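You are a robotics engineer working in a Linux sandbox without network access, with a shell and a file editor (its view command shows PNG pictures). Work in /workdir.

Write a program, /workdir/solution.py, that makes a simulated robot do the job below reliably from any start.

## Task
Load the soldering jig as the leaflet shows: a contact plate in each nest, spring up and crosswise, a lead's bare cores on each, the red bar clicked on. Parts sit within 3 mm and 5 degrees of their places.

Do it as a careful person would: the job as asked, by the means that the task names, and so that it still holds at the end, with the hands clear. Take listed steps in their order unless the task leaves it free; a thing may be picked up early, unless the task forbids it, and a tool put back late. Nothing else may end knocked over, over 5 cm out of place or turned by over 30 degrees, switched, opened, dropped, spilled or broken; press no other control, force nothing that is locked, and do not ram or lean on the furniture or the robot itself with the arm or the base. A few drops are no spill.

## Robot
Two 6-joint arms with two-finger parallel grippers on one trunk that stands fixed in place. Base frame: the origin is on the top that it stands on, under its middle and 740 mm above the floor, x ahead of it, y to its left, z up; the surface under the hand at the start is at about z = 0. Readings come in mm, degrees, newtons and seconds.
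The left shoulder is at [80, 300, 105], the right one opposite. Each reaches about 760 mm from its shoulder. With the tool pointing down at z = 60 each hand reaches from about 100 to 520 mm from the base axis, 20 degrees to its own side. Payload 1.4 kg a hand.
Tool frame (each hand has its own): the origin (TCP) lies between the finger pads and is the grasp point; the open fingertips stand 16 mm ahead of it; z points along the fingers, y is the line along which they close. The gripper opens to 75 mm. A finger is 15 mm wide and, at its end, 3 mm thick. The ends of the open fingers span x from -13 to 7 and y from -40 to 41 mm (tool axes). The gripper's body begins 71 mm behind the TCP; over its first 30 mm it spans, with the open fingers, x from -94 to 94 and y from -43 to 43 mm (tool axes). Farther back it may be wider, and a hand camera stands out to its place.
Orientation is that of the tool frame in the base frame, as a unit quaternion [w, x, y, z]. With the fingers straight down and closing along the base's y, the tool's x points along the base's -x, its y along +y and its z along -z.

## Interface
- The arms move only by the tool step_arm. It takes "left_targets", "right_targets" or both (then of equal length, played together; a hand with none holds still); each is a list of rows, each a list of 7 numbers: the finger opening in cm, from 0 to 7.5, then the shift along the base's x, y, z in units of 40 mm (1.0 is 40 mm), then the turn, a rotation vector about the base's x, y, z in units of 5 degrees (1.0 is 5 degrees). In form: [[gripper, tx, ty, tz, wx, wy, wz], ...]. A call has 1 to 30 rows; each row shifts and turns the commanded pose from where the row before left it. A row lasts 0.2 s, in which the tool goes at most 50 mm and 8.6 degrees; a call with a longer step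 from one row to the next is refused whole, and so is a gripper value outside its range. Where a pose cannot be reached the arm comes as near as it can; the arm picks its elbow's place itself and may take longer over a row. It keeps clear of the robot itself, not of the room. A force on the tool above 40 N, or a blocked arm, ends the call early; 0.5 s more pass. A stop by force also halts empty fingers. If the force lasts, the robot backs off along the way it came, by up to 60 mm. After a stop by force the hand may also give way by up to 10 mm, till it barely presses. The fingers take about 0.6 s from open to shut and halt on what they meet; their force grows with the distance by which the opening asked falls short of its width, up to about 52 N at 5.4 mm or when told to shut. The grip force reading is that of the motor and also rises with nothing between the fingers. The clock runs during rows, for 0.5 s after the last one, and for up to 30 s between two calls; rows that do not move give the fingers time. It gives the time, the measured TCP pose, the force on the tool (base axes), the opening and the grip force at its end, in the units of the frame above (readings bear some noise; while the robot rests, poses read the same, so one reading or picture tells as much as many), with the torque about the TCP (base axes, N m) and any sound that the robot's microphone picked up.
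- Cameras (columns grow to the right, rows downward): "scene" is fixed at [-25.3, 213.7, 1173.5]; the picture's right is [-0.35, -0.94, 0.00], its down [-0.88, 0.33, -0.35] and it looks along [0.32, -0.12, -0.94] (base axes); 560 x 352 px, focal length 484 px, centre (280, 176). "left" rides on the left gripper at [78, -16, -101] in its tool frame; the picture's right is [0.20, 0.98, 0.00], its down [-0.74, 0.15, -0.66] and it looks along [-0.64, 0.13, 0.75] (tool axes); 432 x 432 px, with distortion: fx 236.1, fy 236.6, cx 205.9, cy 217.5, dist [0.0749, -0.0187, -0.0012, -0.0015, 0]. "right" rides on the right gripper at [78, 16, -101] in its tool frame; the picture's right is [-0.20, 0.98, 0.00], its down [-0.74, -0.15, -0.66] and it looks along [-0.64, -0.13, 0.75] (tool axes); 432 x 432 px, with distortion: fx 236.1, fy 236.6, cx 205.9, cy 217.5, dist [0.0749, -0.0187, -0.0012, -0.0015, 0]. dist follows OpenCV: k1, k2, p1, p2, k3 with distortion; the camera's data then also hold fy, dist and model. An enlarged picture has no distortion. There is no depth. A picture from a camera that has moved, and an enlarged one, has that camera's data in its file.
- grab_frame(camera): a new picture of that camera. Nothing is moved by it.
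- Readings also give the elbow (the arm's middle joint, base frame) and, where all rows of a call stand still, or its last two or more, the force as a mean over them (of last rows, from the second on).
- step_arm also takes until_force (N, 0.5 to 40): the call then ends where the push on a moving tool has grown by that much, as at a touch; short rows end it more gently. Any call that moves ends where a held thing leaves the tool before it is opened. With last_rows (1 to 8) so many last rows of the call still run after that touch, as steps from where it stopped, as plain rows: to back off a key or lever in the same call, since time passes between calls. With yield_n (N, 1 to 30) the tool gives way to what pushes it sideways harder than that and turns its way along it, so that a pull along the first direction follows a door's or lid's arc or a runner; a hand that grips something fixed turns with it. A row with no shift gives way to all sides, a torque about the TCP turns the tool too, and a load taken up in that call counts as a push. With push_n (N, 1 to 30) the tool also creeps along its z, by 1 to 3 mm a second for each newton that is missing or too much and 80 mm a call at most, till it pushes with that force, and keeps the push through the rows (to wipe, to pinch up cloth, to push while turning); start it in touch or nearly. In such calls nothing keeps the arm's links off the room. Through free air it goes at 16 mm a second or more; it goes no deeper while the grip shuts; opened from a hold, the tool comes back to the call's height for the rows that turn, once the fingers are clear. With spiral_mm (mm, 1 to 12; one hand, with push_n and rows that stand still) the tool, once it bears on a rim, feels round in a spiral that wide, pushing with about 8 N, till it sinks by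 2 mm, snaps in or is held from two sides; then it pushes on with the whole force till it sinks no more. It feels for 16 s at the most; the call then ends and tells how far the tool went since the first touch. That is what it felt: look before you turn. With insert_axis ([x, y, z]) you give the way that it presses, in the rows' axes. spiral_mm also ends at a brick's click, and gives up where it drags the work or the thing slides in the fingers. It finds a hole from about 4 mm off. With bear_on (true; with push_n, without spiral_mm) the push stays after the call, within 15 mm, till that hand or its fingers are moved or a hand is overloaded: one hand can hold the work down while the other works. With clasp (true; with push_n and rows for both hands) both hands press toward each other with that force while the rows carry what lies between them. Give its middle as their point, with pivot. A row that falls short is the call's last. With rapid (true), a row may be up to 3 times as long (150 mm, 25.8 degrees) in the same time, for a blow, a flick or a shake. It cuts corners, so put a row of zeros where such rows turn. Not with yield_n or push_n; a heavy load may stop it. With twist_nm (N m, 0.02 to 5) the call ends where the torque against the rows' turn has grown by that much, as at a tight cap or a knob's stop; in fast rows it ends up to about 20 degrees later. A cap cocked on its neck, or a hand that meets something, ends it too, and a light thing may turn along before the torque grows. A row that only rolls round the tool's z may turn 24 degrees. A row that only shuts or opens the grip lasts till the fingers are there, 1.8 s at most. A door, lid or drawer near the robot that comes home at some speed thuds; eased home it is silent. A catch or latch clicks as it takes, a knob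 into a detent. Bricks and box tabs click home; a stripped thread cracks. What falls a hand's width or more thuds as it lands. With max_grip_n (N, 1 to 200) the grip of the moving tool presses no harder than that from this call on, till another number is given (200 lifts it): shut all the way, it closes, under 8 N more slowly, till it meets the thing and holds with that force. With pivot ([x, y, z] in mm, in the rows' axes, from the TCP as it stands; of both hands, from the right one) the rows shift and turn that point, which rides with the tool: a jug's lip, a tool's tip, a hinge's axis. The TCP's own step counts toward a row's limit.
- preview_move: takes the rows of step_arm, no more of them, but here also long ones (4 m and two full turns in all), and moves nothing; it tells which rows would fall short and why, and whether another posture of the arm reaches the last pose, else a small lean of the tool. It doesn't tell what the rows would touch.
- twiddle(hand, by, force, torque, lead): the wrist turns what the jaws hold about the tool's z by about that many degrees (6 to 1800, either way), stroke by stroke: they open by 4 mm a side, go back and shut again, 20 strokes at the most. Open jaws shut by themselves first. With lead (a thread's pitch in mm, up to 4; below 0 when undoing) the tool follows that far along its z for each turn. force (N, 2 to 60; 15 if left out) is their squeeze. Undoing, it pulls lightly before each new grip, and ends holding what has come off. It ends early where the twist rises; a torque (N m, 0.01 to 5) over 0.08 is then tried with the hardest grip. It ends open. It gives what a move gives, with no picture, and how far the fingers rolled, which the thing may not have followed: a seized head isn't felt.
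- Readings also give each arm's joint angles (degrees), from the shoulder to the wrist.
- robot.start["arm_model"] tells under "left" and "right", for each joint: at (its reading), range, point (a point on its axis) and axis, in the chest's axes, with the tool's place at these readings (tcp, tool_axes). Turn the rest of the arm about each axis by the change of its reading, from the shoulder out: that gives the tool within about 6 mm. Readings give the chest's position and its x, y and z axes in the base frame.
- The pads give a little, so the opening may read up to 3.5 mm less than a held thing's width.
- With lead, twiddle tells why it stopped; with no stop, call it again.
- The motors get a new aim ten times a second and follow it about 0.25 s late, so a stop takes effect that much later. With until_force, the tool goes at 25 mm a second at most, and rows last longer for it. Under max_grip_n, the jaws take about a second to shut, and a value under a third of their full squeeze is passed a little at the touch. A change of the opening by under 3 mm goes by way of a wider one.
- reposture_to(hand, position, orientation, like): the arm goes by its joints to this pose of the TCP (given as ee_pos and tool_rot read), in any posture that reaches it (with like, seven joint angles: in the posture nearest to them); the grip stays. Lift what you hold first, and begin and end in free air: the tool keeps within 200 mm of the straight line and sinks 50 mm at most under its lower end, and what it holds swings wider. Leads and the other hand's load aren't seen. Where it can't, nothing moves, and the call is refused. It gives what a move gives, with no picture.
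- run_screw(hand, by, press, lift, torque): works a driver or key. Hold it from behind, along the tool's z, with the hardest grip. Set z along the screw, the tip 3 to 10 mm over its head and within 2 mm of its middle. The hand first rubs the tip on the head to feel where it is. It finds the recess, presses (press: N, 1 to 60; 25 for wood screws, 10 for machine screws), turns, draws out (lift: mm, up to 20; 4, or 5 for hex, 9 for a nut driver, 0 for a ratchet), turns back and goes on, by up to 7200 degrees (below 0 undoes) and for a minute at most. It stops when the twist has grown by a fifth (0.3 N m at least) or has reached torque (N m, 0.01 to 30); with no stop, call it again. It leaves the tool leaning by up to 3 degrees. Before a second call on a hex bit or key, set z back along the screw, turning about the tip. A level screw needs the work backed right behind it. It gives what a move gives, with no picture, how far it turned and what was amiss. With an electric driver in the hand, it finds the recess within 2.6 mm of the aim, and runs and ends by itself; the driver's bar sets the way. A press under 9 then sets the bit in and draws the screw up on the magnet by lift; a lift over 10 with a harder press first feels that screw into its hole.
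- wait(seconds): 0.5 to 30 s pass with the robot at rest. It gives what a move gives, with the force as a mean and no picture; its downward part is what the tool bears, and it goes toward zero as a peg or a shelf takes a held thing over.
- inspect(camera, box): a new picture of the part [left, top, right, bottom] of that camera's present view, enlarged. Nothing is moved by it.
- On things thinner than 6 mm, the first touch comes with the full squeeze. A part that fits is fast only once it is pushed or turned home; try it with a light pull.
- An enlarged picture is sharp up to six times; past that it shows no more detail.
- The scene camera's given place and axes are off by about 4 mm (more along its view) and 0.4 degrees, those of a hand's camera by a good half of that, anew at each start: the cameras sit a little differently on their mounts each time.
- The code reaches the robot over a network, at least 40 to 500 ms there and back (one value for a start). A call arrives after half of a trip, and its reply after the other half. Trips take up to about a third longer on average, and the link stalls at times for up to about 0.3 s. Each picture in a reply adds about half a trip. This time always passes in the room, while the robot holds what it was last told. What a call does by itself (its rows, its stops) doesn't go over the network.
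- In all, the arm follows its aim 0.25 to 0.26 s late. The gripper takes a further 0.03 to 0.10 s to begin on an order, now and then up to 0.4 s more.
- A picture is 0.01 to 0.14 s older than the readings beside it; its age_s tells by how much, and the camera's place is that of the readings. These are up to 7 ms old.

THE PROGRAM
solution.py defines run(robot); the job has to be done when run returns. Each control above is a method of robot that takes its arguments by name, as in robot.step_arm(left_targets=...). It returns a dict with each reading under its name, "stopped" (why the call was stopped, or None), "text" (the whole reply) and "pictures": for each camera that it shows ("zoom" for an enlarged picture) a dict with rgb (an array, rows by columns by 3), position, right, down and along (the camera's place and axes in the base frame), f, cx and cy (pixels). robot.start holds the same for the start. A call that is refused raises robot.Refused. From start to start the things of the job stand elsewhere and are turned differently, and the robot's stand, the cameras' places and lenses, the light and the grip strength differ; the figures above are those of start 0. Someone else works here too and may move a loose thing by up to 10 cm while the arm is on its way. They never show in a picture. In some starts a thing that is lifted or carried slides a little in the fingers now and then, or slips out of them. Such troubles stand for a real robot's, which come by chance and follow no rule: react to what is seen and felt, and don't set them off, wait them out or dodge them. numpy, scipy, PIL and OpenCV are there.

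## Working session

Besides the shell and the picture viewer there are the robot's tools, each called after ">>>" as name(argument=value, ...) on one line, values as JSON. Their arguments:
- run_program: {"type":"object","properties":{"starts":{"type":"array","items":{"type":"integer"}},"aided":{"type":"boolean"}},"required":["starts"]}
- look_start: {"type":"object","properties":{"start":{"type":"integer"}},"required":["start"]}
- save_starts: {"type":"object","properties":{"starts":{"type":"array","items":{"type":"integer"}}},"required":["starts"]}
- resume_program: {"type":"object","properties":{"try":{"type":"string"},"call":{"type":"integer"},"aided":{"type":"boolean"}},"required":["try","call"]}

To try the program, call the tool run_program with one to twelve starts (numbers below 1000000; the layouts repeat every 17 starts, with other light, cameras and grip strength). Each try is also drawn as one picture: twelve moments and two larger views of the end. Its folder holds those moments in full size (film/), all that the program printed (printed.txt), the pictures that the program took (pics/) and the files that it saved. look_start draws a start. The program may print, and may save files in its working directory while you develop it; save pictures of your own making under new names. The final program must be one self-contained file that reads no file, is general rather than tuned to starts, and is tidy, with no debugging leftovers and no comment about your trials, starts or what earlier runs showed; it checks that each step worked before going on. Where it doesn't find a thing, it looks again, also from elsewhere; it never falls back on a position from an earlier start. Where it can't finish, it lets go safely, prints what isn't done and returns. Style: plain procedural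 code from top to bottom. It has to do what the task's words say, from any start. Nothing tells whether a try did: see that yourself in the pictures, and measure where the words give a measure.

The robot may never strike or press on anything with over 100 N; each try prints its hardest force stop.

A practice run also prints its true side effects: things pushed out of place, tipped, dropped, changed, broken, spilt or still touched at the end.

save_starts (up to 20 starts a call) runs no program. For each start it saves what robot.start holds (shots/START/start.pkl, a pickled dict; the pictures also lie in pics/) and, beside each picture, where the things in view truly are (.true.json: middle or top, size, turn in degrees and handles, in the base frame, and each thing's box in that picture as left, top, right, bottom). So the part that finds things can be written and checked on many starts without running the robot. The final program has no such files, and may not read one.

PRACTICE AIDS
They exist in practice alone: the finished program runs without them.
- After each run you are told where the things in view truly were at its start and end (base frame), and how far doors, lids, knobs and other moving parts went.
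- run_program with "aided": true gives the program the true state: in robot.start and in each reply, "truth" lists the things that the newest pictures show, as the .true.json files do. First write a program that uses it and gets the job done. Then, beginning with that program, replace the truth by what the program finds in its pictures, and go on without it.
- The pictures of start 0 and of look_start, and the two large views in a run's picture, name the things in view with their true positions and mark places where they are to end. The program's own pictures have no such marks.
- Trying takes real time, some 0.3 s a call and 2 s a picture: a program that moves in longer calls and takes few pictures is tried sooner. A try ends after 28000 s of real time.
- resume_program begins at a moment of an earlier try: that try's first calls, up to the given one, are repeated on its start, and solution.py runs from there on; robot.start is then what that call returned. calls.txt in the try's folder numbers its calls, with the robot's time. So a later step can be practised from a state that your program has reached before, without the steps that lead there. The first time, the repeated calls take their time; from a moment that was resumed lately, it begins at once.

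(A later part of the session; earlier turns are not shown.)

>>> run_program(starts=[3], aided=true)

```text
start 3: the program ran to its end; ended at 4 s after 8 calls; force stops 0; side effects: none; picture: runs/003_start3/film.png
truly, at the start (base frame, mm): riveted contact plate middle [487.0, 53.0, 7.0], turned -161.0 degrees; stripped lead middle [341.0, 627.0, 21.0], turned -90.0 degrees; riveted contact plate middle [424.0, -40.0, 7.0], turned -34.0 degrees; stripped lead middle [341.0, 701.0, 5.0], turned 92.0 degrees; riveted contact plate middle [280.0, -87.0, 7.0], turned 145.0 degrees; stripped lead middle [341.0, 533.0, 21.0], turned -90.0 degrees; riveted contact plate middle [393.0, 200.0, 19.0], turned -17.0 degrees; stripped lead middle [341.0, 486.0, 21.0], turned -90.0 degrees; riveted contact plate middle [355.0, 270.0, 19.0], turned -139.0 degrees; stripped lead middle [340.0, 439.0, 21.0], turned -90.0 degrees; clamp bar middle [278.0, -197.0, 14.0], turned 21.0 degrees; lead rack middle [340.0, 533.0, 11.0], turned -90.0 degrees; shut rosin tin middle [630.0, -260.0, 11.0], turned -65.0 degrees; plate board middle [388.0, -27.0, 9.0], turned -93.0 degrees; plate board middle [320.0, -15.0, 9.0], turned -90.0 degrees; half-used wire spool middle [660.0, -150.0, 14.0], turned 110.0 degrees
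truly, at the end (base frame, mm): riveted contact plate middle [487.0, 53.0, 7.0], turned -161.0 degrees; stripped lead middle [341.0, 627.0, 21.0], turned -90.0 degrees; riveted contact plate middle [424.0, -40.0, 7.0], turned -34.0 degrees; stripped lead middle [341.0, 701.0, 5.0], turned 92.0 degrees; riveted contact plate middle [280.0, -87.0, 7.0], turned 145.0 degrees; stripped lead middle [341.0, 533.0, 21.0], turned -90.0 degrees; riveted contact plate middle [393.0, 200.0, 19.0], turned -17.0 degrees; stripped lead middle [341.0, 486.0, 21.0], turned -90.0 degrees; riveted contact plate middle [355.0, 270.0, 19.0], turned -139.0 degrees; stripped lead middle [340.0, 439.0, 21.0], turned -90.0 degrees; clamp bar middle [278.0, -197.0, 14.0], turned 21.0 degrees; lead rack middle [340.0, 533.0, 11.0], turned -90.0 degrees; shut rosin tin middle [630.0, -260.0, 11.0], turned -65.0 degrees; plate board middle [388.0, -27.0, 9.0], turned -93.0 degrees; plate board middle [320.0, -15.0, 9.0], turned -90.0 degrees; half-used wire spool middle [660.0, -150.0, 14.0], turned 110.0 degrees
 the shoulder); short by 8.0 mm and 0.0 degrees)
left joints allow a turn about the tool's z of: [50.0, -190.0]
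right joints allow a turn about the tool's z of: [130.0, -110.0]
chest position: [-0.1, 0.1, 105.1]
chest axes: [[1.0, 0.0, 0.0], [0.0, 1.0, 0.0], [0.0, 0.0, 1.0]]
dict_keys(['stopped', 'text', 't', 'left_ee_pos', 'left_tool_rot', 'left_force', 'left_wrist_torque', 'left_width', 'left_gripper_force', 'left_joint angles', 'left_elbow', 'right_ee_pos', 'right_tool_rot', 'right_force', 'right_wrist_torque', 'right_width', 'right_gripper_force', 'right_joint angles', 'right_elbow', 'right hand out of reach, approached as far as the arm can', "left joints allow a turn about the tool's z of", "right joints allow a turn about the tool's z of", 'chest position', 'chest axes', 'truth', 'pictures']) dict_keys([])
taken
dict_keys(['stopped', 'text', 'taken', 'truth', 'pictures']) dict_keys(['scene'])
{'position': array([-316.1, -515.3,  417.1]), 'right': array([ 0.6468, -0.7627,  0.    ]), 'down': array([-0.234 , -0.1985, -0.9517]), 'along': array([ 0.7259,  0.6156, -0.3069]), 'f': 2127.6, 'cx': 236.0, 'cy': 466.4, 'age_s': 0.041, 'rgb': (352, 560, 3)}
{'position': array([-316.1, -515.3,  417.1]), 'right': array([ 0.6468, -0.7627,  0.    ]), 'down': array([-0.234 , -0.1985, -0.9517]), 'along': array([ 0.7259,  0.6156, -0.3069]), 'f': 2127.6, 'cx': -72.0, 'cy': 444.4, 'age_s': 0.042, 'rgb': (352, 560, 3)}
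{'position': array([-316.1, -515.3,  417.1]), 'right': array([ 0.6468, -0.7627,  0.    ]), 'down': array([-0.234 , -0.1985, -0.9517]), 'along': array([ 0.7259,  0.6156, -0.3069]), 'f': 2127.6, 'cx': 280.0, 'cy': 202.4, 'age_s': 0.046, 'rgb': (352, 560, 3)}
{'position': array([-316.1, -515.3,  417.1]), 'right': array([ 0.6468, -0.7627,  0.    ]), 'down': array([-0.234 , -0.1985, -0.9517]), 'along': array([ 0.7259,  0.6156, -0.3069]), 'f': 2127.6, 'cx': -28.0, 'cy': 202.4, 'age_s': 0.027, 'rgb': (352, 560, 3)}
{'position': array([-316.1, -515.3,  417.1]), 'right': array([ 0.6468, -0.7627,  0.    ]), 'down': array([-0.234 , -0.1985, -0.9517]), 'along': array([ 0.7259,  0.6156, -0.3069]), 'f': 1425.2, 'cx': 412.6, 'cy': 46.3, 'age_s': 0.021, 'rgb': (352, 560, 3)}
{'position': array([-316.1, -515.3,  417.1]), 'right': array([ 0.6468, -0.7627,  0.    ]), 'down': array([-0.234 , -0.1985, -0.9517]), 'along': array([ 0.7259,  0.6156, -0.3069]), 'f': 2431.6, 'cx': 632.0, 'cy': -20.1, 'age_s': 0.045, 'rgb': (352, 560, 3)}
5.03 times; it has an f, cx and cy of its own
```

```bash
cd /workdir; ls -R runs/003_start3 | head -50; cat runs/003_start3/printed.txt | cut -c1-600 | head -50; cat runs/003_start3/calls.txt | cut -c1-200; python3 -c "
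import cv2,glob,numpy as np
f=sorted(glob.glob('runs/003_start3/pics/*zoom*.png'))
g=[cv2.imread(x) for x in f]
cv2.imwrite('tmp/a.png',np.vstack([np.hstack(g[0:3]),np.hstack(g[3:6])]))"
```

```text
runs/003_start3:
calls.txt
film
film.png
pics
printed.txt
solution.py

runs/003_start3/film:
00_0s.png
01_0s.png
02_0s.png
03_1s.png
04_1s.png
05_1s.png
06_1s.png
07_1s.png
08_1s.png
09_4s.png
10_4s.png
11_4s.png

runs/003_start3/pics:
000_left.json
000_left.png
000_right.json
000_right.png
000_scene.json
000_scene.png
002_scene.json
002_scene.png
003_zoom.json
003_zoom.png
004_zoom.json
004_zoom.png
005_zoom.json
005_zoom.png
006_zoom.json
006_zoom.png
007_zoom.json
007_zoom.png
008_zoom.json
008_zoom.png
/workdir/runs/003_start3 ['.link', 'solution.py', 'printed.txt', 'pics'] True 3.13.15 (main, Aug  5 2026, 12:25:43) [GCC 15.3.0] 2
['Refused', 'start']
[{'name': 'riveted contact plate', 'centre': [487.0, 53.0, 7.0], 'size': [27.0, 28.0, 14.0], 'yaw': -161.0, 'tilt': 0, 'foot_top_z': [0.0, 14.0]}, {'name': 'stripped lead', 'centre': [341.0, 627.0, 21.0], 'size': [24.0, 249.0, 13.0], 'yaw': -90.0, 'tilt': 0, 'foot_top_z': [15.0, 27.0]}, {'name': 'riveted contact plate', 'centre': [424.0, -40.0, 7.0], 'size': [27.0, 28.0, 14.0], 'yaw': -34.0, 'tilt': 0, 'foot_top_z': [0.0, 14.0]}, {'name': 'stripped lead', 'centre': [341.0, 701.0, 5.0], 'size': [24.0, 249.0, 13.0], 'yaw': 92.0, 'tilt': 1, 'foot_top_z': [-4.0, 14.0]}, {'name': 'riveted contact p
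t: 1.1
left_ee_pos: [141.3, 575.2, 165.5]
left_tool_rot: [-0.005, -0.001, 1.0, 0.002]
left_force: [-0.1, -2.6, -1.4]
left_wrist_torque: [-0.01, -0.05, 0.03]
left_width: 74.8
left_gripper_force: 0.0
left_joint angles: [-65.2, 7.3, 0.0, 87.7, 85.1, 90.6, -65.1]
left_elbow: [83.6, 350.6, 368.4]
right_ee_pos: [377.6, -327.9, 152.4]
right_tool_rot: [-0.013, 0.0, 1.0, 0.003]
right_force: [0.7, -0.2, -0.9]
right_wrist_torque: [-0.02, -0.04, -0.01]
right_width: 75.1
right_gripper_force: 0.0
right_joint angles: [-4.5, 22.4, 0.0, 71.6, 87.5, 89.7, -4.5]
right_elbow: [180.6, -310.1, 350.1]
right hand out of reach, approached as far as the arm can: row 2 (row 2: joint 4 at its end (1 is at the shoulder); short by 8.0 mm and 0.0 degrees)
left joints allow a turn about the tool's z of: [50.0, -190.0]
right joints allow a turn about the tool's z of: [130.0, -110.0]
chest position: [-0.1, 0.1, 105.1]
chest axes: [[1.0, 0.0, 0.0], [0.0, 1.0, 0.0], [0.0, 0.0, 1.0]]
dict_keys(['stopped', 'text', 't', 'left_ee_pos', 'left_tool_rot', 'left_force', 'left_wrist_torque', 'left_width', 'left_gripper_force', 'left_joint angles', 'left_elbow', 'right_ee_pos', 'right_tool_rot', 'right_force', 'right_wrist_torque', 'right_width', 'right_gripper_force', 'right_joint angles', 'right_elbow', 'right hand out of reach, approached as far as the arm can', "left joints allow a turn about the tool's z of", "right joints allow a turn about the tool's z of", 'chest position', 'chest axes', 'truth', 'pictures']) dict_keys([])
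taken
dict_keys(['stopped', 'text', 'taken', 'truth', 'pictures']) dict_keys(['scene'])
{'position': array([-316.1, -515.3,  417.1]), 'right': array([ 0.6468, -0.7627,  0.    ]), 'down': array([-0.234 , -0.1985, -0.9517]), 'along': array([ 0.7259,  0.6156, -0.3069]), 'f': 2127.6, 'cx': 236.0, 'cy': 466.4, 'age_s': 0.041, 'rgb': (352, 560, 3)}
{'position': array([-316.1, -515.3,  417.1]), 'right': array([ 0.6468, -0.7627,  0.    ]), 'down': array([-0.234 , -0.1985, -0.9517]), 'along': array([ 0.7259,  0.6156, -0.3069]), 'f': 2127.6, 'cx': -72.0, 'cy': 444.4, 'age_s': 0.042, 'rgb': (352, 560, 3)}
{'position': array([-316.1, -515.3,  417.1]), 'right': array([ 0.6468, -0.7627,  0.    ]), 'down': array([-0.234 , -0.1985, -0.9517]), 'along': array([ 0.7259,  0.6156, -0.3069]), 'f': 2127.6, 'cx': 280.0, 'cy': 202.4, 'age_s': 0.046, 'rgb': (352, 560, 3)}
{'position': array([-316.1, -515.3,  417.1]), 'right': array([ 0.6468, -0.7627,  0.    ]), 'down': array([-0.234 , -0.1985, -0.9517]), 'along': array([ 0.7259,  0.6156, -0.3069]), 'f': 2127.6, 'cx': -28.0, 'cy': 202.4, 'age_s': 0.027, 'rgb': (352, 560, 3)}
{'position': array([-316.1, -515.3,  417.1]), 'right': array([ 0.6468, -0.7627,  0.    ]), 'down': array([-0.234 , -0.1985, -0.9517]), 'along': array([ 0.7259,  0.6156, -0.3069]), 'f': 1425.2, 'cx': 412.6, 'cy': 46.3, 'age_s': 0.021, 'rgb': (352, 560, 3)}
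{'position': array([-316.1, -515.3,  417.1]), 'right': array([ 0.6468, -0.7627,  0.    ]), 'down': array([-0.234 , -0.1985, -0.9517]), 'along': array([ 0.7259,  0.6156, -0.3069]), 'f': 2431.6, 'cx': 632.0, 'cy': -20.1, 'age_s': 0.045, 'rgb': (352, 560, 3)}
5.03 times; it has an f, cx and cy of its own
1 1.1 s step_arm
2 1.4 s grab_frame
3 1.8 s inspect
4 2.2 s inspect
5 2.5 s inspect
6 2.9 s inspect
7 3.3 s inspect
8 3.7 s inspect
```

View /workdir/tmp/a.png

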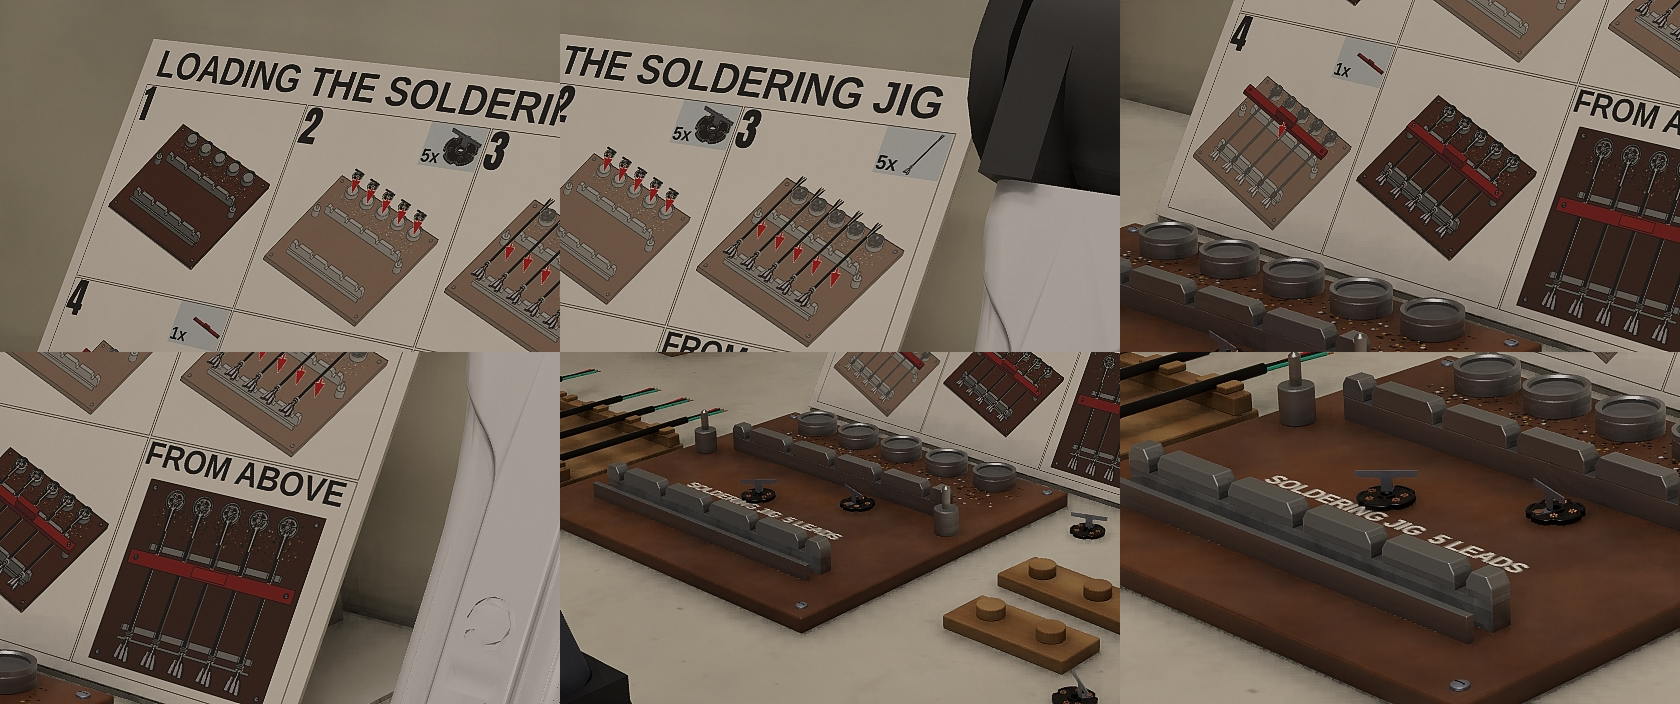

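```bash
cd /workdir; mkdir -p dev; cat > dev/xlib.py <<'E'
"""exploration helpers"""
import numpy as np, cv2, pickle, json
from scipy.spatial.transform import Rotation as Rot
np.set_printoptions(precision=2, suppress=True, linewidth=160)
DOWN = np.diag([-1., 1., -1.])
def rotv(v): return Rot.from_rotvec(np.radians(v)).as_matrix()
def rv(R): return np.degrees(Rot.from_matrix(R).as_rotvec())
def quat(q): return Rot.from_quat([q[1],q[2],q[3],q[0]]).as_matrix()
def tool(yaw=0, pitch=0, roll=0):
    """pitch>0: fingers point away from the camera side (outward)"""
    return rotv([0,0,yaw]) @ rotv([0,-pitch,0]) @ rotv([roll,0,0]) @ DOWN
class X:
    def __init__(s, robot):
        s.robot=robot; s.r=robot.start; s.log=[]
        s.cmd={h:(np.array(s.r[h+'_ee_pos']),quat(s.r[h+'_tool_rot'])) for h in ('left','right')}
        s.g={'left':7.5,'right':7.5}
    def pose(s,h): return np.array(s.r[h+'_ee_pos']),quat(s.r[h+'_tool_rot'])
    def move(s,h,p,R=None,g=None,step=35,rest=1,verbose=True,**kw):
        p0,R0=s.cmd[h]; p=np.array(p,float)
        if R is None: R=R0
        if g is not None: s.g[h]=g
        w=rv(R@R0.T); n=int(max(1,np.ceil(np.linalg.norm(p-p0)/step),np.ceil(np.linalg.norm(w)/8)))
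        row=[s.g[h],*((p-p0)/n/40),*(w/n/5)]
        rows=[[float(x) for x in row]]*n+[[s.g[h],0,0,0,0,0,0]]*rest
        for i in range(0,len(rows),30):
            s.r=s.robot.step_arm(**{h+'_targets':rows[i:i+30]},**kw)
        s.cmd[h]=(p,R)
        pm,Rm=s.pose(h)
        bad=[k for k in s.r if 'reach' in k]
        if bad or s.r['stopped']: print('!!',s.r['stopped'],[s.r[k] for k in bad]); s.cmd[h]=(pm,Rm)
        if verbose: print('t',s.r['t'],h,p,'err',pm-p,rv(Rm@R.T),'q',s.r[h+'_joint angles'],'F',s.r[h+'_force'],'w',s.r[h+'_width'])
        return s.r
    def rec(s,r,cam,tag):
        p=r['pictures']; p=p.get('zoom',p.get(cam))
        s.log.append(dict(tag=tag,cam=cam,pic=p,read={k:v for k,v in s.r.items() if k not in('pictures','text','truth')},truth=r.get('truth')))
        return p
    def grab(s,cam,tag=''): return s.rec(s.robot.grab_frame(camera=cam),cam,tag)
    def zoom(s,cam,box,tag=''): return s.rec(s.robot.inspect(camera=cam,box=[int(b) for b in box]),cam,tag)
    def save(s): pickle.dump(dict(log=s.log,model=s.robot.start.get('arm_model')),open('log.pkl','wb'))
E
cat > solution.py <<'E'
import sys; sys.path.insert(0,'/workdir/dev')
from xlib import *
def run(robot):
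    x=X(robot)
    for p,yaw in (([250,450,130],30),([300,240,130],0),([390,240,110],0),([470,240,80],0),([400,230,130],-60),([400,230,130],-90),([400,230,130],60),([400,230,130],90),([380,480,110],0),([380,500,110],90)):
        x.move('left',p,tool(yaw))
        x.grab('left')
    x.save()
E
```

```text
(no output)
```

>>> run_program(starts=[3])

```text
start 3: the program ran to its end; ended at 29 s after 20 calls; force stops 0; side effects: none; picture: runs/004_start3/film.png
truly, at the start (base frame, mm): riveted contact plate middle [487.0, 53.0, 7.0], turned -161.0 degrees; stripped lead middle [341.0, 627.0, 21.0], turned -90.0 degrees; riveted contact plate middle [424.0, -40.0, 7.0], turned -34.0 degrees; stripped lead middle [341.0, 701.0, 5.0], turned 92.0 degrees; riveted contact plate middle [280.0, -87.0, 7.0], turned 145.0 degrees; stripped lead middle [341.0, 533.0, 21.0], turned -90.0 degrees; riveted contact plate middle [393.0, 200.0, 19.0], turned -17.0 degrees; stripped lead middle [341.0, 486.0, 21.0], turned -90.0 degrees; riveted contact plate middle [355.0, 270.0, 19.0], turned -139.0 degrees; stripped lead middle [340.0, 439.0, 21.0], turned -90.0 degrees; clamp bar middle [278.0, -197.0, 14.0], turned 21.0 degrees; lead rack middle [340.0, 533.0, 11.0], turned -90.0 degrees; shut rosin tin middle [630.0, -260.0, 11.0], turned -65.0 degrees; plate board middle [388.0, -27.0, 9.0], turned -93.0 degrees; plate board middle [320.0, -15.0, 9.0], turned -90.0 degrees; half-used wire spool middle [660.0, -150.0, 14.0], turned 110.0 degrees
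truly, at the end (base frame, mm): riveted contact plate middle [487.0, 53.0, 7.0], turned -161.0 degrees; stripped lead middle [341.0, 627.0, 21.0], turned -90.0 degrees; riveted contact plate middle [424.0, -40.0, 7.0], turned -34.0 degrees; stripped lead middle [341.0, 701.0, 5.0], turned 92.0 degrees; riveted contact plate middle [280.0, -87.0, 7.0], turned 145.0 degrees; stripped lead middle [341.0, 533.0, 21.0], turned -90.0 degrees; riveted contact plate middle [393.0, 200.0, 19.0], turned -17.0 degrees; stripped lead middle [341.0, 486.0, 21.0], turned -90.0 degrees; riveted contact plate middle [355.0, 270.0, 19.0], turned -139.0 degrees; stripped lead middle [340.0, 439.0, 21.0], turned -90.0 degrees; clamp bar middle [278.0, -197.0, 14.0], turned 21.0 degrees; lead rack middle [340.0, 533.0, 11.0], turned -90.0 degrees; shut rosin tin middle [630.0, -260.0, 11.0], turned -65.0 degrees; plate board middle [388.0, -27.0, 9.0], turned -93.0 degrees; plate board middle [320.0, -15.0, 9.0], turned -90.0 degrees; half-used wire spool middle [660.0, -150.0, 14.0], turned 110.0 degrees
t 1.7 left [250. 450. 130.] err [-2.1  0.9 -0.8] [0.22 0.06 0.27] q [-37.4, 2.7, 0.0, 100.9, 76.4, 90.2, -7.2] F [-0.6, -0.4, -0.7] w 74.8
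t 4.5 left [300. 240. 130.] err [-0.4 -0.8  0.6] [-0.34 -0.11  0.11] q [11.9, 3.7, 0.0, 99.5, 76.6, 89.6, 12.0] F [-1.2, 1.6, -1.9] w 74.8
t 6.5 left [390. 240. 110.] err [-1.6 -3.3 -0.6] [-0.34 -0.23  0.11] q [9.5, 23.3, 0.0, 80.0, 76.5, 89.7, 9.6] F [-1.2, 0.2, -0.9] w 74.8
t 8.4 left [470. 240.  80.] err [-1.4 -3.7  5.1] [-0.23 -0.46  0.11] q [7.9, 44.5, 0.0, 51.9, 83.1, 89.7, 8.0] F [-4.3, 0.3, -1.3] w 74.8
t 11.4 left [400. 230. 130.] err [ 0.4  2.3 -4. ] [-0.01  0.67  0.51] q [16.1, 24.5, 0.0, 74.6, 81.7, 89.8, -43.4] F [3.6, -0.9, 0.9] w 74.8
t 13.8 left [400. 230. 130.] err [ 0.6  2.3 -3.5] [-0.    0.65  0.65] q [18.1, 19.9, 0.0, 80.7, 80.0, 89.8, -71.2] F [3.5, -1.2, 0.6] w 74.8
t 18.9 left [400. 230. 130.] err [-0.1 -0.8 -3.5] [ 0.03  0.41 -1.02] q [5.2, 20.9, 0.0, 79.4, 80.1, 90.0, 64.2] F [2.8, -0.1, 0.8] w 74.8
t 21.0 left [400. 230. 130.] err [ 0.2 -0.7 -2.4] [ 0.    0.49 -0.97] q [4.4, 15.8, 0.0, 86.0, 78.7, 89.9, 93.4] F [1.8, 0.3, 2.2] w 74.8
t 24.8 left [380. 480. 110.] err [-0.3 -1.8  1.4] [ 0.34 -0.11 -0.23] q [-26.0, 30.1, 0.0, 69.5, 80.1, 90.3, -26.2] F [-0.2, -0.7, -0.5] w 74.8
t 28.5 left [380. 500. 110.] err [ 0.3 -0.1 -3.6] [-0.32  0.65 -0.97] q [-37.2, 30.5, 0.0, 70.1, 80.1, 90.1, 51.9] F [2.5, 0.9, 0.9] w 74.8
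```

```bash
cd /workdir; cat > dev/mont.py <<'E'
import sys,cv2,glob,numpy as np,os
# usage: mont.py out cols scale files...
out,cols,sc=sys.argv[1],int(sys.argv[2]),float(sys.argv[3])
g=[]
for f in sys.argv[4:]:
    im=cv2.imread(f); im=cv2.resize(im,None,fx=sc,fy=sc,interpolation=cv2.INTER_AREA if sc<1 else cv2.INTER_CUBIC)
    cv2.putText(im,os.path.basename(f)[:-4],(3,14),0,0.45,(0,255,255),1); g.append(im)
H=max(i.shape[0] for i in g);W=max(i.shape[1] for i in g)
g=[cv2.copyMakeBorder(i,0,H-i.shape[0],0,W-i.shape[1],0) for i in g]
while len(g)%cols: g.append(np.zeros_like(g[0]))
cv2.imwrite(out,np.vstack([np.hstack(g[i:i+cols]) for i in range(0,len(g),cols)]))
E
python3 dev/mont.py tmp/a.png 4 1 $(ls runs/004_start3/pics/*left.png | tail -10)
```

```text
(no output)
```

View /workdir/tmp/a.png

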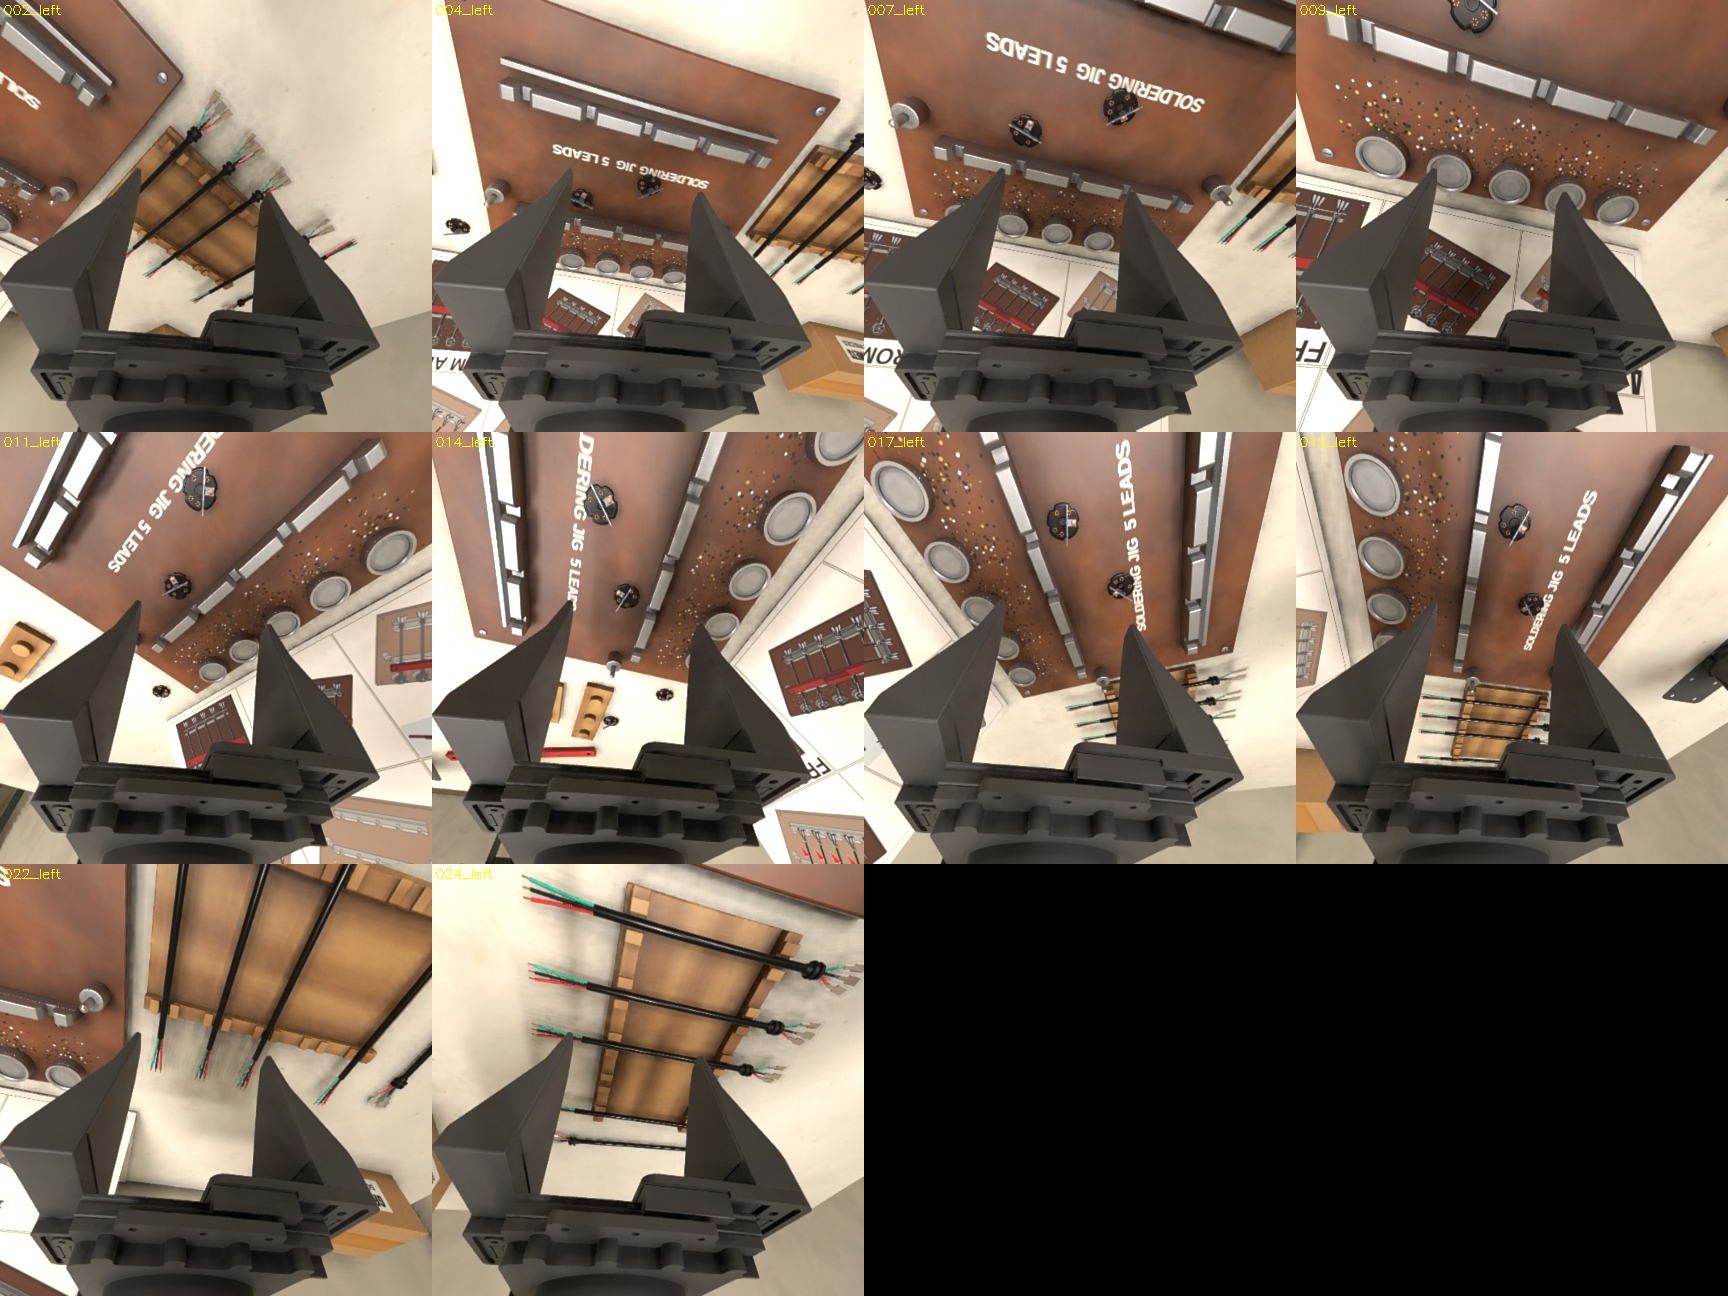

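```bash
cd /workdir; cat >> dev/xlib.py <<'E'
def proj(pic,P):
    P=np.atleast_2d(P)-pic['position']
    z=P@pic['along']; x=P@pic['right']/z; y=P@pic['down']/z
    if 'dist' in pic:
        k1,k2,p1,p2,k3=pic['dist']; r2=x*x+y*y; k=1+k1*r2+k2*r2*r2+k3*r2**3
        x,y=x*k+2*p1*x*y+p2*(r2+2*x*x),y*k+p1*(r2+2*y*y)+2*p2*x*y
    return np.stack([pic['f']*x+pic['cx'],pic.get('fy',pic['f'])*y+pic['cy']],1)
def box(c,h): 
    c=np.clip(c,h,432-h); return [c[0]-h,c[1]-h,c[0]+h,c[1]+h]
E
cat > solution.py <<'E'
import sys; sys.path.insert(0,'/workdir/dev')
from xlib import *
def run(robot):
    x=X(robot)
    x.move('left',[300,400,130],tool(0))
    x.move('left',[400,230,130],tool(-90)); x.grab('left')
    x.zoom('left',box([385,205],45))
    x.zoom('left',box([170,75],36))
    x.zoom('left',box([180,235],36))
    x.zoom('left',box([80,110],50))
    x.move('left',[400,230,70],tool(0)); x.grab('left')
    x.zoom('left',box([145,100],40))
    x.move('left',[470,240,80],tool(0)); x.grab('left')
    x.zoom('left',box([90,155],40))
    x.zoom('left',box([170,70],50))
    x.move('left',[380,500,110],tool(90)); x.grab('left')
    x.zoom('left',box([130,36],45))
    x.zoom('left',box([385,105],47))
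    x.move('left',[420,300,130],tool(0,40)); x.grab('left')
    x.move('right',[290,-200,100],tool(20)); x.grab('right')
    x.move('right',[290,-200,100],tool(110)); x.grab('right')
    x.save()
E
```

```text
(no output)
```

>>> run_program(starts=[3])

```text
start 3: the program ran to its end; ended at 29 s after 24 calls; force stops 0; side effects: none; picture: runs/005_start3/film.png
truly, at the start (base frame, mm): riveted contact plate middle [487.0, 53.0, 7.0], turned -161.0 degrees; stripped lead middle [341.0, 627.0, 21.0], turned -90.0 degrees; riveted contact plate middle [424.0, -40.0, 7.0], turned -34.0 degrees; stripped lead middle [341.0, 701.0, 5.0], turned 92.0 degrees; riveted contact plate middle [280.0, -87.0, 7.0], turned 145.0 degrees; stripped lead middle [341.0, 533.0, 21.0], turned -90.0 degrees; riveted contact plate middle [393.0, 200.0, 19.0], turned -17.0 degrees; stripped lead middle [341.0, 486.0, 21.0], turned -90.0 degrees; riveted contact plate middle [355.0, 270.0, 19.0], turned -139.0 degrees; stripped lead middle [340.0, 439.0, 21.0], turned -90.0 degrees; clamp bar middle [278.0, -197.0, 14.0], turned 21.0 degrees; lead rack middle [340.0, 533.0, 11.0], turned -90.0 degrees; shut rosin tin middle [630.0, -260.0, 11.0], turned -65.0 degrees; plate board middle [388.0, -27.0, 9.0], turned -93.0 degrees; plate board middle [320.0, -15.0, 9.0], turned -90.0 degrees; half-used wire spool middle [660.0, -150.0, 14.0], turned 110.0 degrees
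truly, at the end (base frame, mm): riveted contact plate middle [487.0, 53.0, 7.0], turned -161.0 degrees; stripped lead middle [341.0, 627.0, 21.0], turned -90.0 degrees; riveted contact plate middle [424.0, -40.0, 7.0], turned -34.0 degrees; stripped lead middle [341.0, 701.0, 5.0], turned 92.0 degrees; riveted contact plate middle [280.0, -87.0, 7.0], turned 145.0 degrees; stripped lead middle [341.0, 533.0, 21.0], turned -90.0 degrees; riveted contact plate middle [393.0, 200.0, 19.0], turned -17.0 degrees; stripped lead middle [341.0, 486.0, 21.0], turned -90.0 degrees; riveted contact plate middle [355.0, 270.0, 19.0], turned -139.0 degrees; stripped lead middle [340.0, 439.0, 21.0], turned -90.0 degrees; clamp bar middle [278.0, -197.0, 14.0], turned 21.0 degrees; plate board middle [320.0, -15.0, 9.0], turned -90.0 degrees; plate board middle [388.0, -27.0, 9.0], turned -93.0 degrees; leaflet middle [641.0, 209.0, 133.0], turned -92.0 degrees; lead rack middle [340.0, 533.0, 11.0], turned -90.0 degrees; shut rosin tin middle [630.0, -260.0, 11.0], turned -65.0 degrees
t 2.1 left [300. 400. 130.] err [-3.6  0.6 -1.3] [ 0.   -0.34  0.23] q [-19.9, 5.4, 0.0, 98.1, 76.3, 89.9, -19.6] F [-1.2, -0.1, -0.3] w 74.8
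t 5.5 left [400. 230. 130.] err [-1.2  1.7  0.3] [-0.24 -0.08  0.4 ] q [18.2, 18.7, 0.0, 81.5, 79.6, 89.8, -71.4] F [-1.7, 0.9, -0.6] w 74.8
t 10.7 left [400. 230.  70.] err [-0.3 -2.3  5.1] [-0.23 -0.69 -0.69] q [10.7, 26.2, 0.0, 83.5, 69.6, 89.9, 10.0] F [1.1, 0.4, 0.1] w 74.8
t 13.3 left [470. 240.  80.] err [-1.7 -2.6  5. ] [-0.11 -0.57 -0.23] q [7.9, 44.2, 0.0, 52.4, 82.8, 89.9, 7.7] F [-4.8, 0.1, -1.1] w 74.8
t 17.8 left [380. 500. 110.] err [-2.2  0.  -5.7] [-0.16  0.65 -0.65] q [-37.4, 29.9, 0.0, 71.4, 79.2, 90.2, 51.9] F [-0.5, -0.9, -0.3] w 74.8
t 22.6 left [420. 300. 130.] err [ 0.1  2.9 -1.4] [-0.13  0.85  0.69] q [-0.5, -6.2, 0.0, 115.7, 31.3, 90.1, 0.2] F [1.7, 1.1, 0.1] w 74.8
t 24.9 right [ 290. -200.  100.] err [ 1.4 -0.5 -0.6] [ 0.09  0.83 -0.08] q [22.5, 6.2, 0.0, 104.1, 70.5, 89.5, 2.6] F [2.0, 0.6, 0.3] w 75.1
t 28.7 right [ 290. -200.  100.] err [ 0.3  0.5 -1.4] [ 0.14  0.6  -0.46] q [33.0, -2.4, 0.0, 112.8, 69.9, 89.5, -76.5] F [1.0, 0.8, -0.7] w 75.1
```

```bash
cd /workdir; d=$(ls -d runs/*start3 | tail -1); python3 dev/mont.py tmp/a.png 4 1 $(ls $d/pics/*.png | tail -n +4)
```

```text
(no output)
```

View /workdir/tmp/a.png

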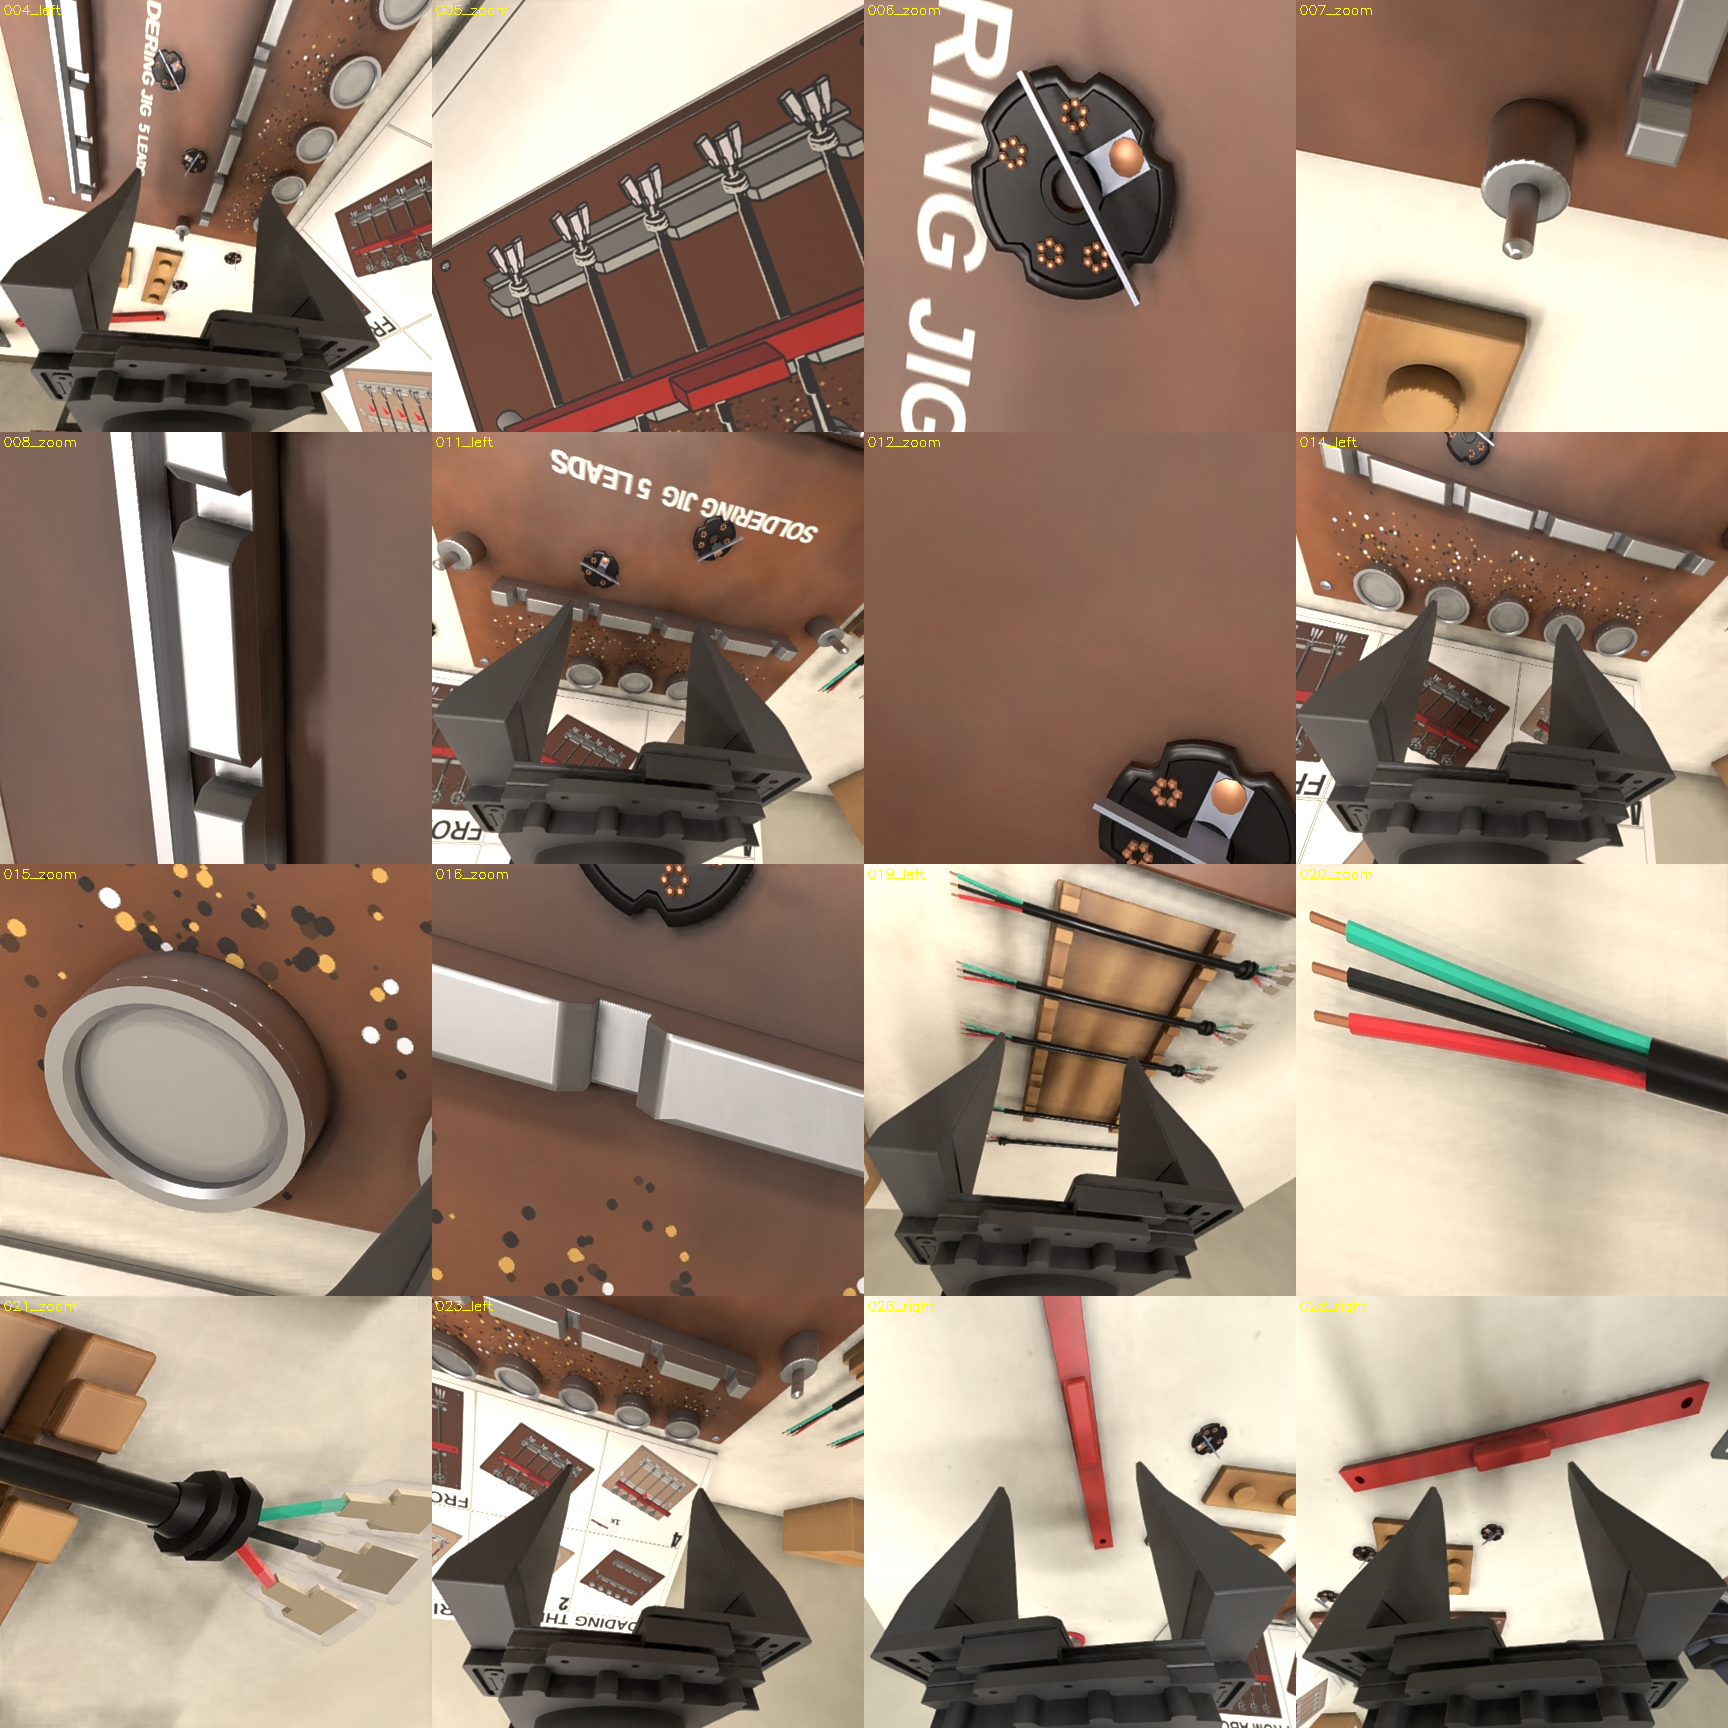

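```bash
cd /workdir
cat > solution.py <<'E'
import sys,time; sys.path.insert(0,'/workdir/dev')
from xlib import *
def run(robot):
    x=X(robot); t0=time.time()
    x.move('left',[200,560,130],tool(30))
    p=x.grab('scene')
    for X0 in (260,335,410,485):
        for Y0 in (160,250,340):
            c=proj(p,[X0,Y0,20])[0]
            x.zoom('scene',[c[0]-46,c[1]-29,c[0]+47,c[1]+30]) if Y0!=250 else None
    print('real',time.time()-t0)
    for P in ([590,170,70],[590,250,70]):
        c=proj(p,P)[0]; x.zoom('scene',[c[0]-46,c[1]-29,c[0]+47,c[1]+30])
    x.move('left',[330,400,130],tool(0))
    x.move('left',[500,170,140],tool(0,10)); p=x.grab('left')
    for P in ([590,170,60],[600,170,95],[570,170,30]):
        x.zoom('left',box(proj(p,P)[0],45))
    x.save(); print('real',time.time()-t0)
E
```

```text
(no output)
```

>>> run_program(starts=[5])

```text
start 5: the program ran to its end; ended at 9 s after 18 calls; force stops 0; side effects: none; picture: runs/006_start5/film.png
truly, at the start (base frame, mm): riveted contact plate middle [241.0, 52.0, 7.0], turned -120.0 degrees; stripped lead middle [272.0, 741.0, 5.0], turned 105.0 degrees; riveted contact plate middle [372.0, -11.0, 7.0], turned 47.0 degrees; stripped lead middle [367.0, 619.0, 21.0], turned -97.0 degrees; riveted contact plate middle [470.0, 127.0, 19.0], turned 1.0 degrees; stripped lead middle [246.0, 296.0, 17.0], turned 169.0 degrees; riveted contact plate middle [453.0, 204.0, 19.0], turned 139.0 degrees; stripped lead middle [355.0, 525.0, 21.0], turned -97.0 degrees; riveted contact plate middle [421.0, 47.0, 7.0], turned -81.0 degrees; stripped lead middle [349.0, 479.0, 21.0], turned -97.0 degrees; clamp bar middle [225.0, -164.0, 14.0], turned -11.0 degrees; leaflet middle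 [635.0, 264.0, 133.0], turned -89.0 degrees; shut rosin tin middle [630.0, -260.0, 11.0], turned -65.0 degrees; plate board middle [428.0, -40.0, 9.0], turned -85.0 degrees; lead rack middle [360.0, 572.0, 11.0], turned -97.0 degrees; plate board middle [320.0, -15.0, 9.0], turned -90.0 degrees
truly, at the end (base frame, mm): riveted contact plate middle [241.0, 52.0, 7.0], turned -120.0 degrees; stripped lead middle [272.0, 741.0, 5.0], turned 105.0 degrees; riveted contact plate middle [372.0, -11.0, 7.0], turned 47.0 degrees; stripped lead middle [367.0, 619.0, 21.0], turned -97.0 degrees; riveted contact plate middle [470.0, 127.0, 19.0], turned 1.0 degrees; stripped lead middle [246.0, 296.0, 17.0], turned 169.0 degrees; riveted contact plate middle [453.0, 204.0, 19.0], turned 139.0 degrees; stripped lead middle [355.0, 525.0, 21.0], turned -97.0 degrees; riveted contact plate middle [421.0, 47.0, 7.0], turned -81.0 degrees; stripped lead middle [349.0, 479.0, 21.0], turned -97.0 degrees; clamp bar middle [225.0, -164.0, 14.0], turned -11.0 degrees; leaflet middle [635.0, 264.0, 133.0], turned -89.0 degrees; shut rosin tin middle [630.0, -260.0, 11.0], turned -65.0 degrees; plate board middle [428.0, -40.0, 9.0], turned -85.0 degrees; plate board middle [320.0, -15.0, 9.0], turned -90.0 degrees; half-used wire spool middle [660.0, -150.0, 14.0], turned 110.0 degrees
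t 2.8 left [200. 560. 130.] err [-1.1 -0.6  0.4] [0.22 0.06 0.27] q [-57.8, 13.1, 0.0, 88.7, 78.0, 90.1, -27.5] F [-0.2, -1.3, -0.7] w 75.1
real 8.748759269714355
t 6.2 left [330. 400. 130.] err [-0.3 -1.1  1.6] [-0.23 -0.34  0.  ] q [-17.7, 12.2, 0.0, 89.5, 78.1, 89.7, -17.7] F [-0.1, 0.6, -0.3] w 75.1
!! None ['row 9 (row 9: joint 4 at its end (1 is at the shoulder); short by 31.0 mm and 1.0 degrees)']
t 8.6 left [500. 170. 140.] err [-17.7  22.6   1.7] [-0.54  0.48 -0.39] q [13.6, 44.1, 0.0, 38.5, 88.1, 91.6, 13.1] F [0.4, 1.4, 0.8] w 75.1
real 17.223435163497925
```

```bash
cd /workdir; d=$(ls -d runs/*start5 | tail -1); ls $d/pics/*.png | wc -l; python3 dev/mont.py tmp/a.png 3 1 $(ls $d/pics/*.png | tail -6)
```

```text
18
```

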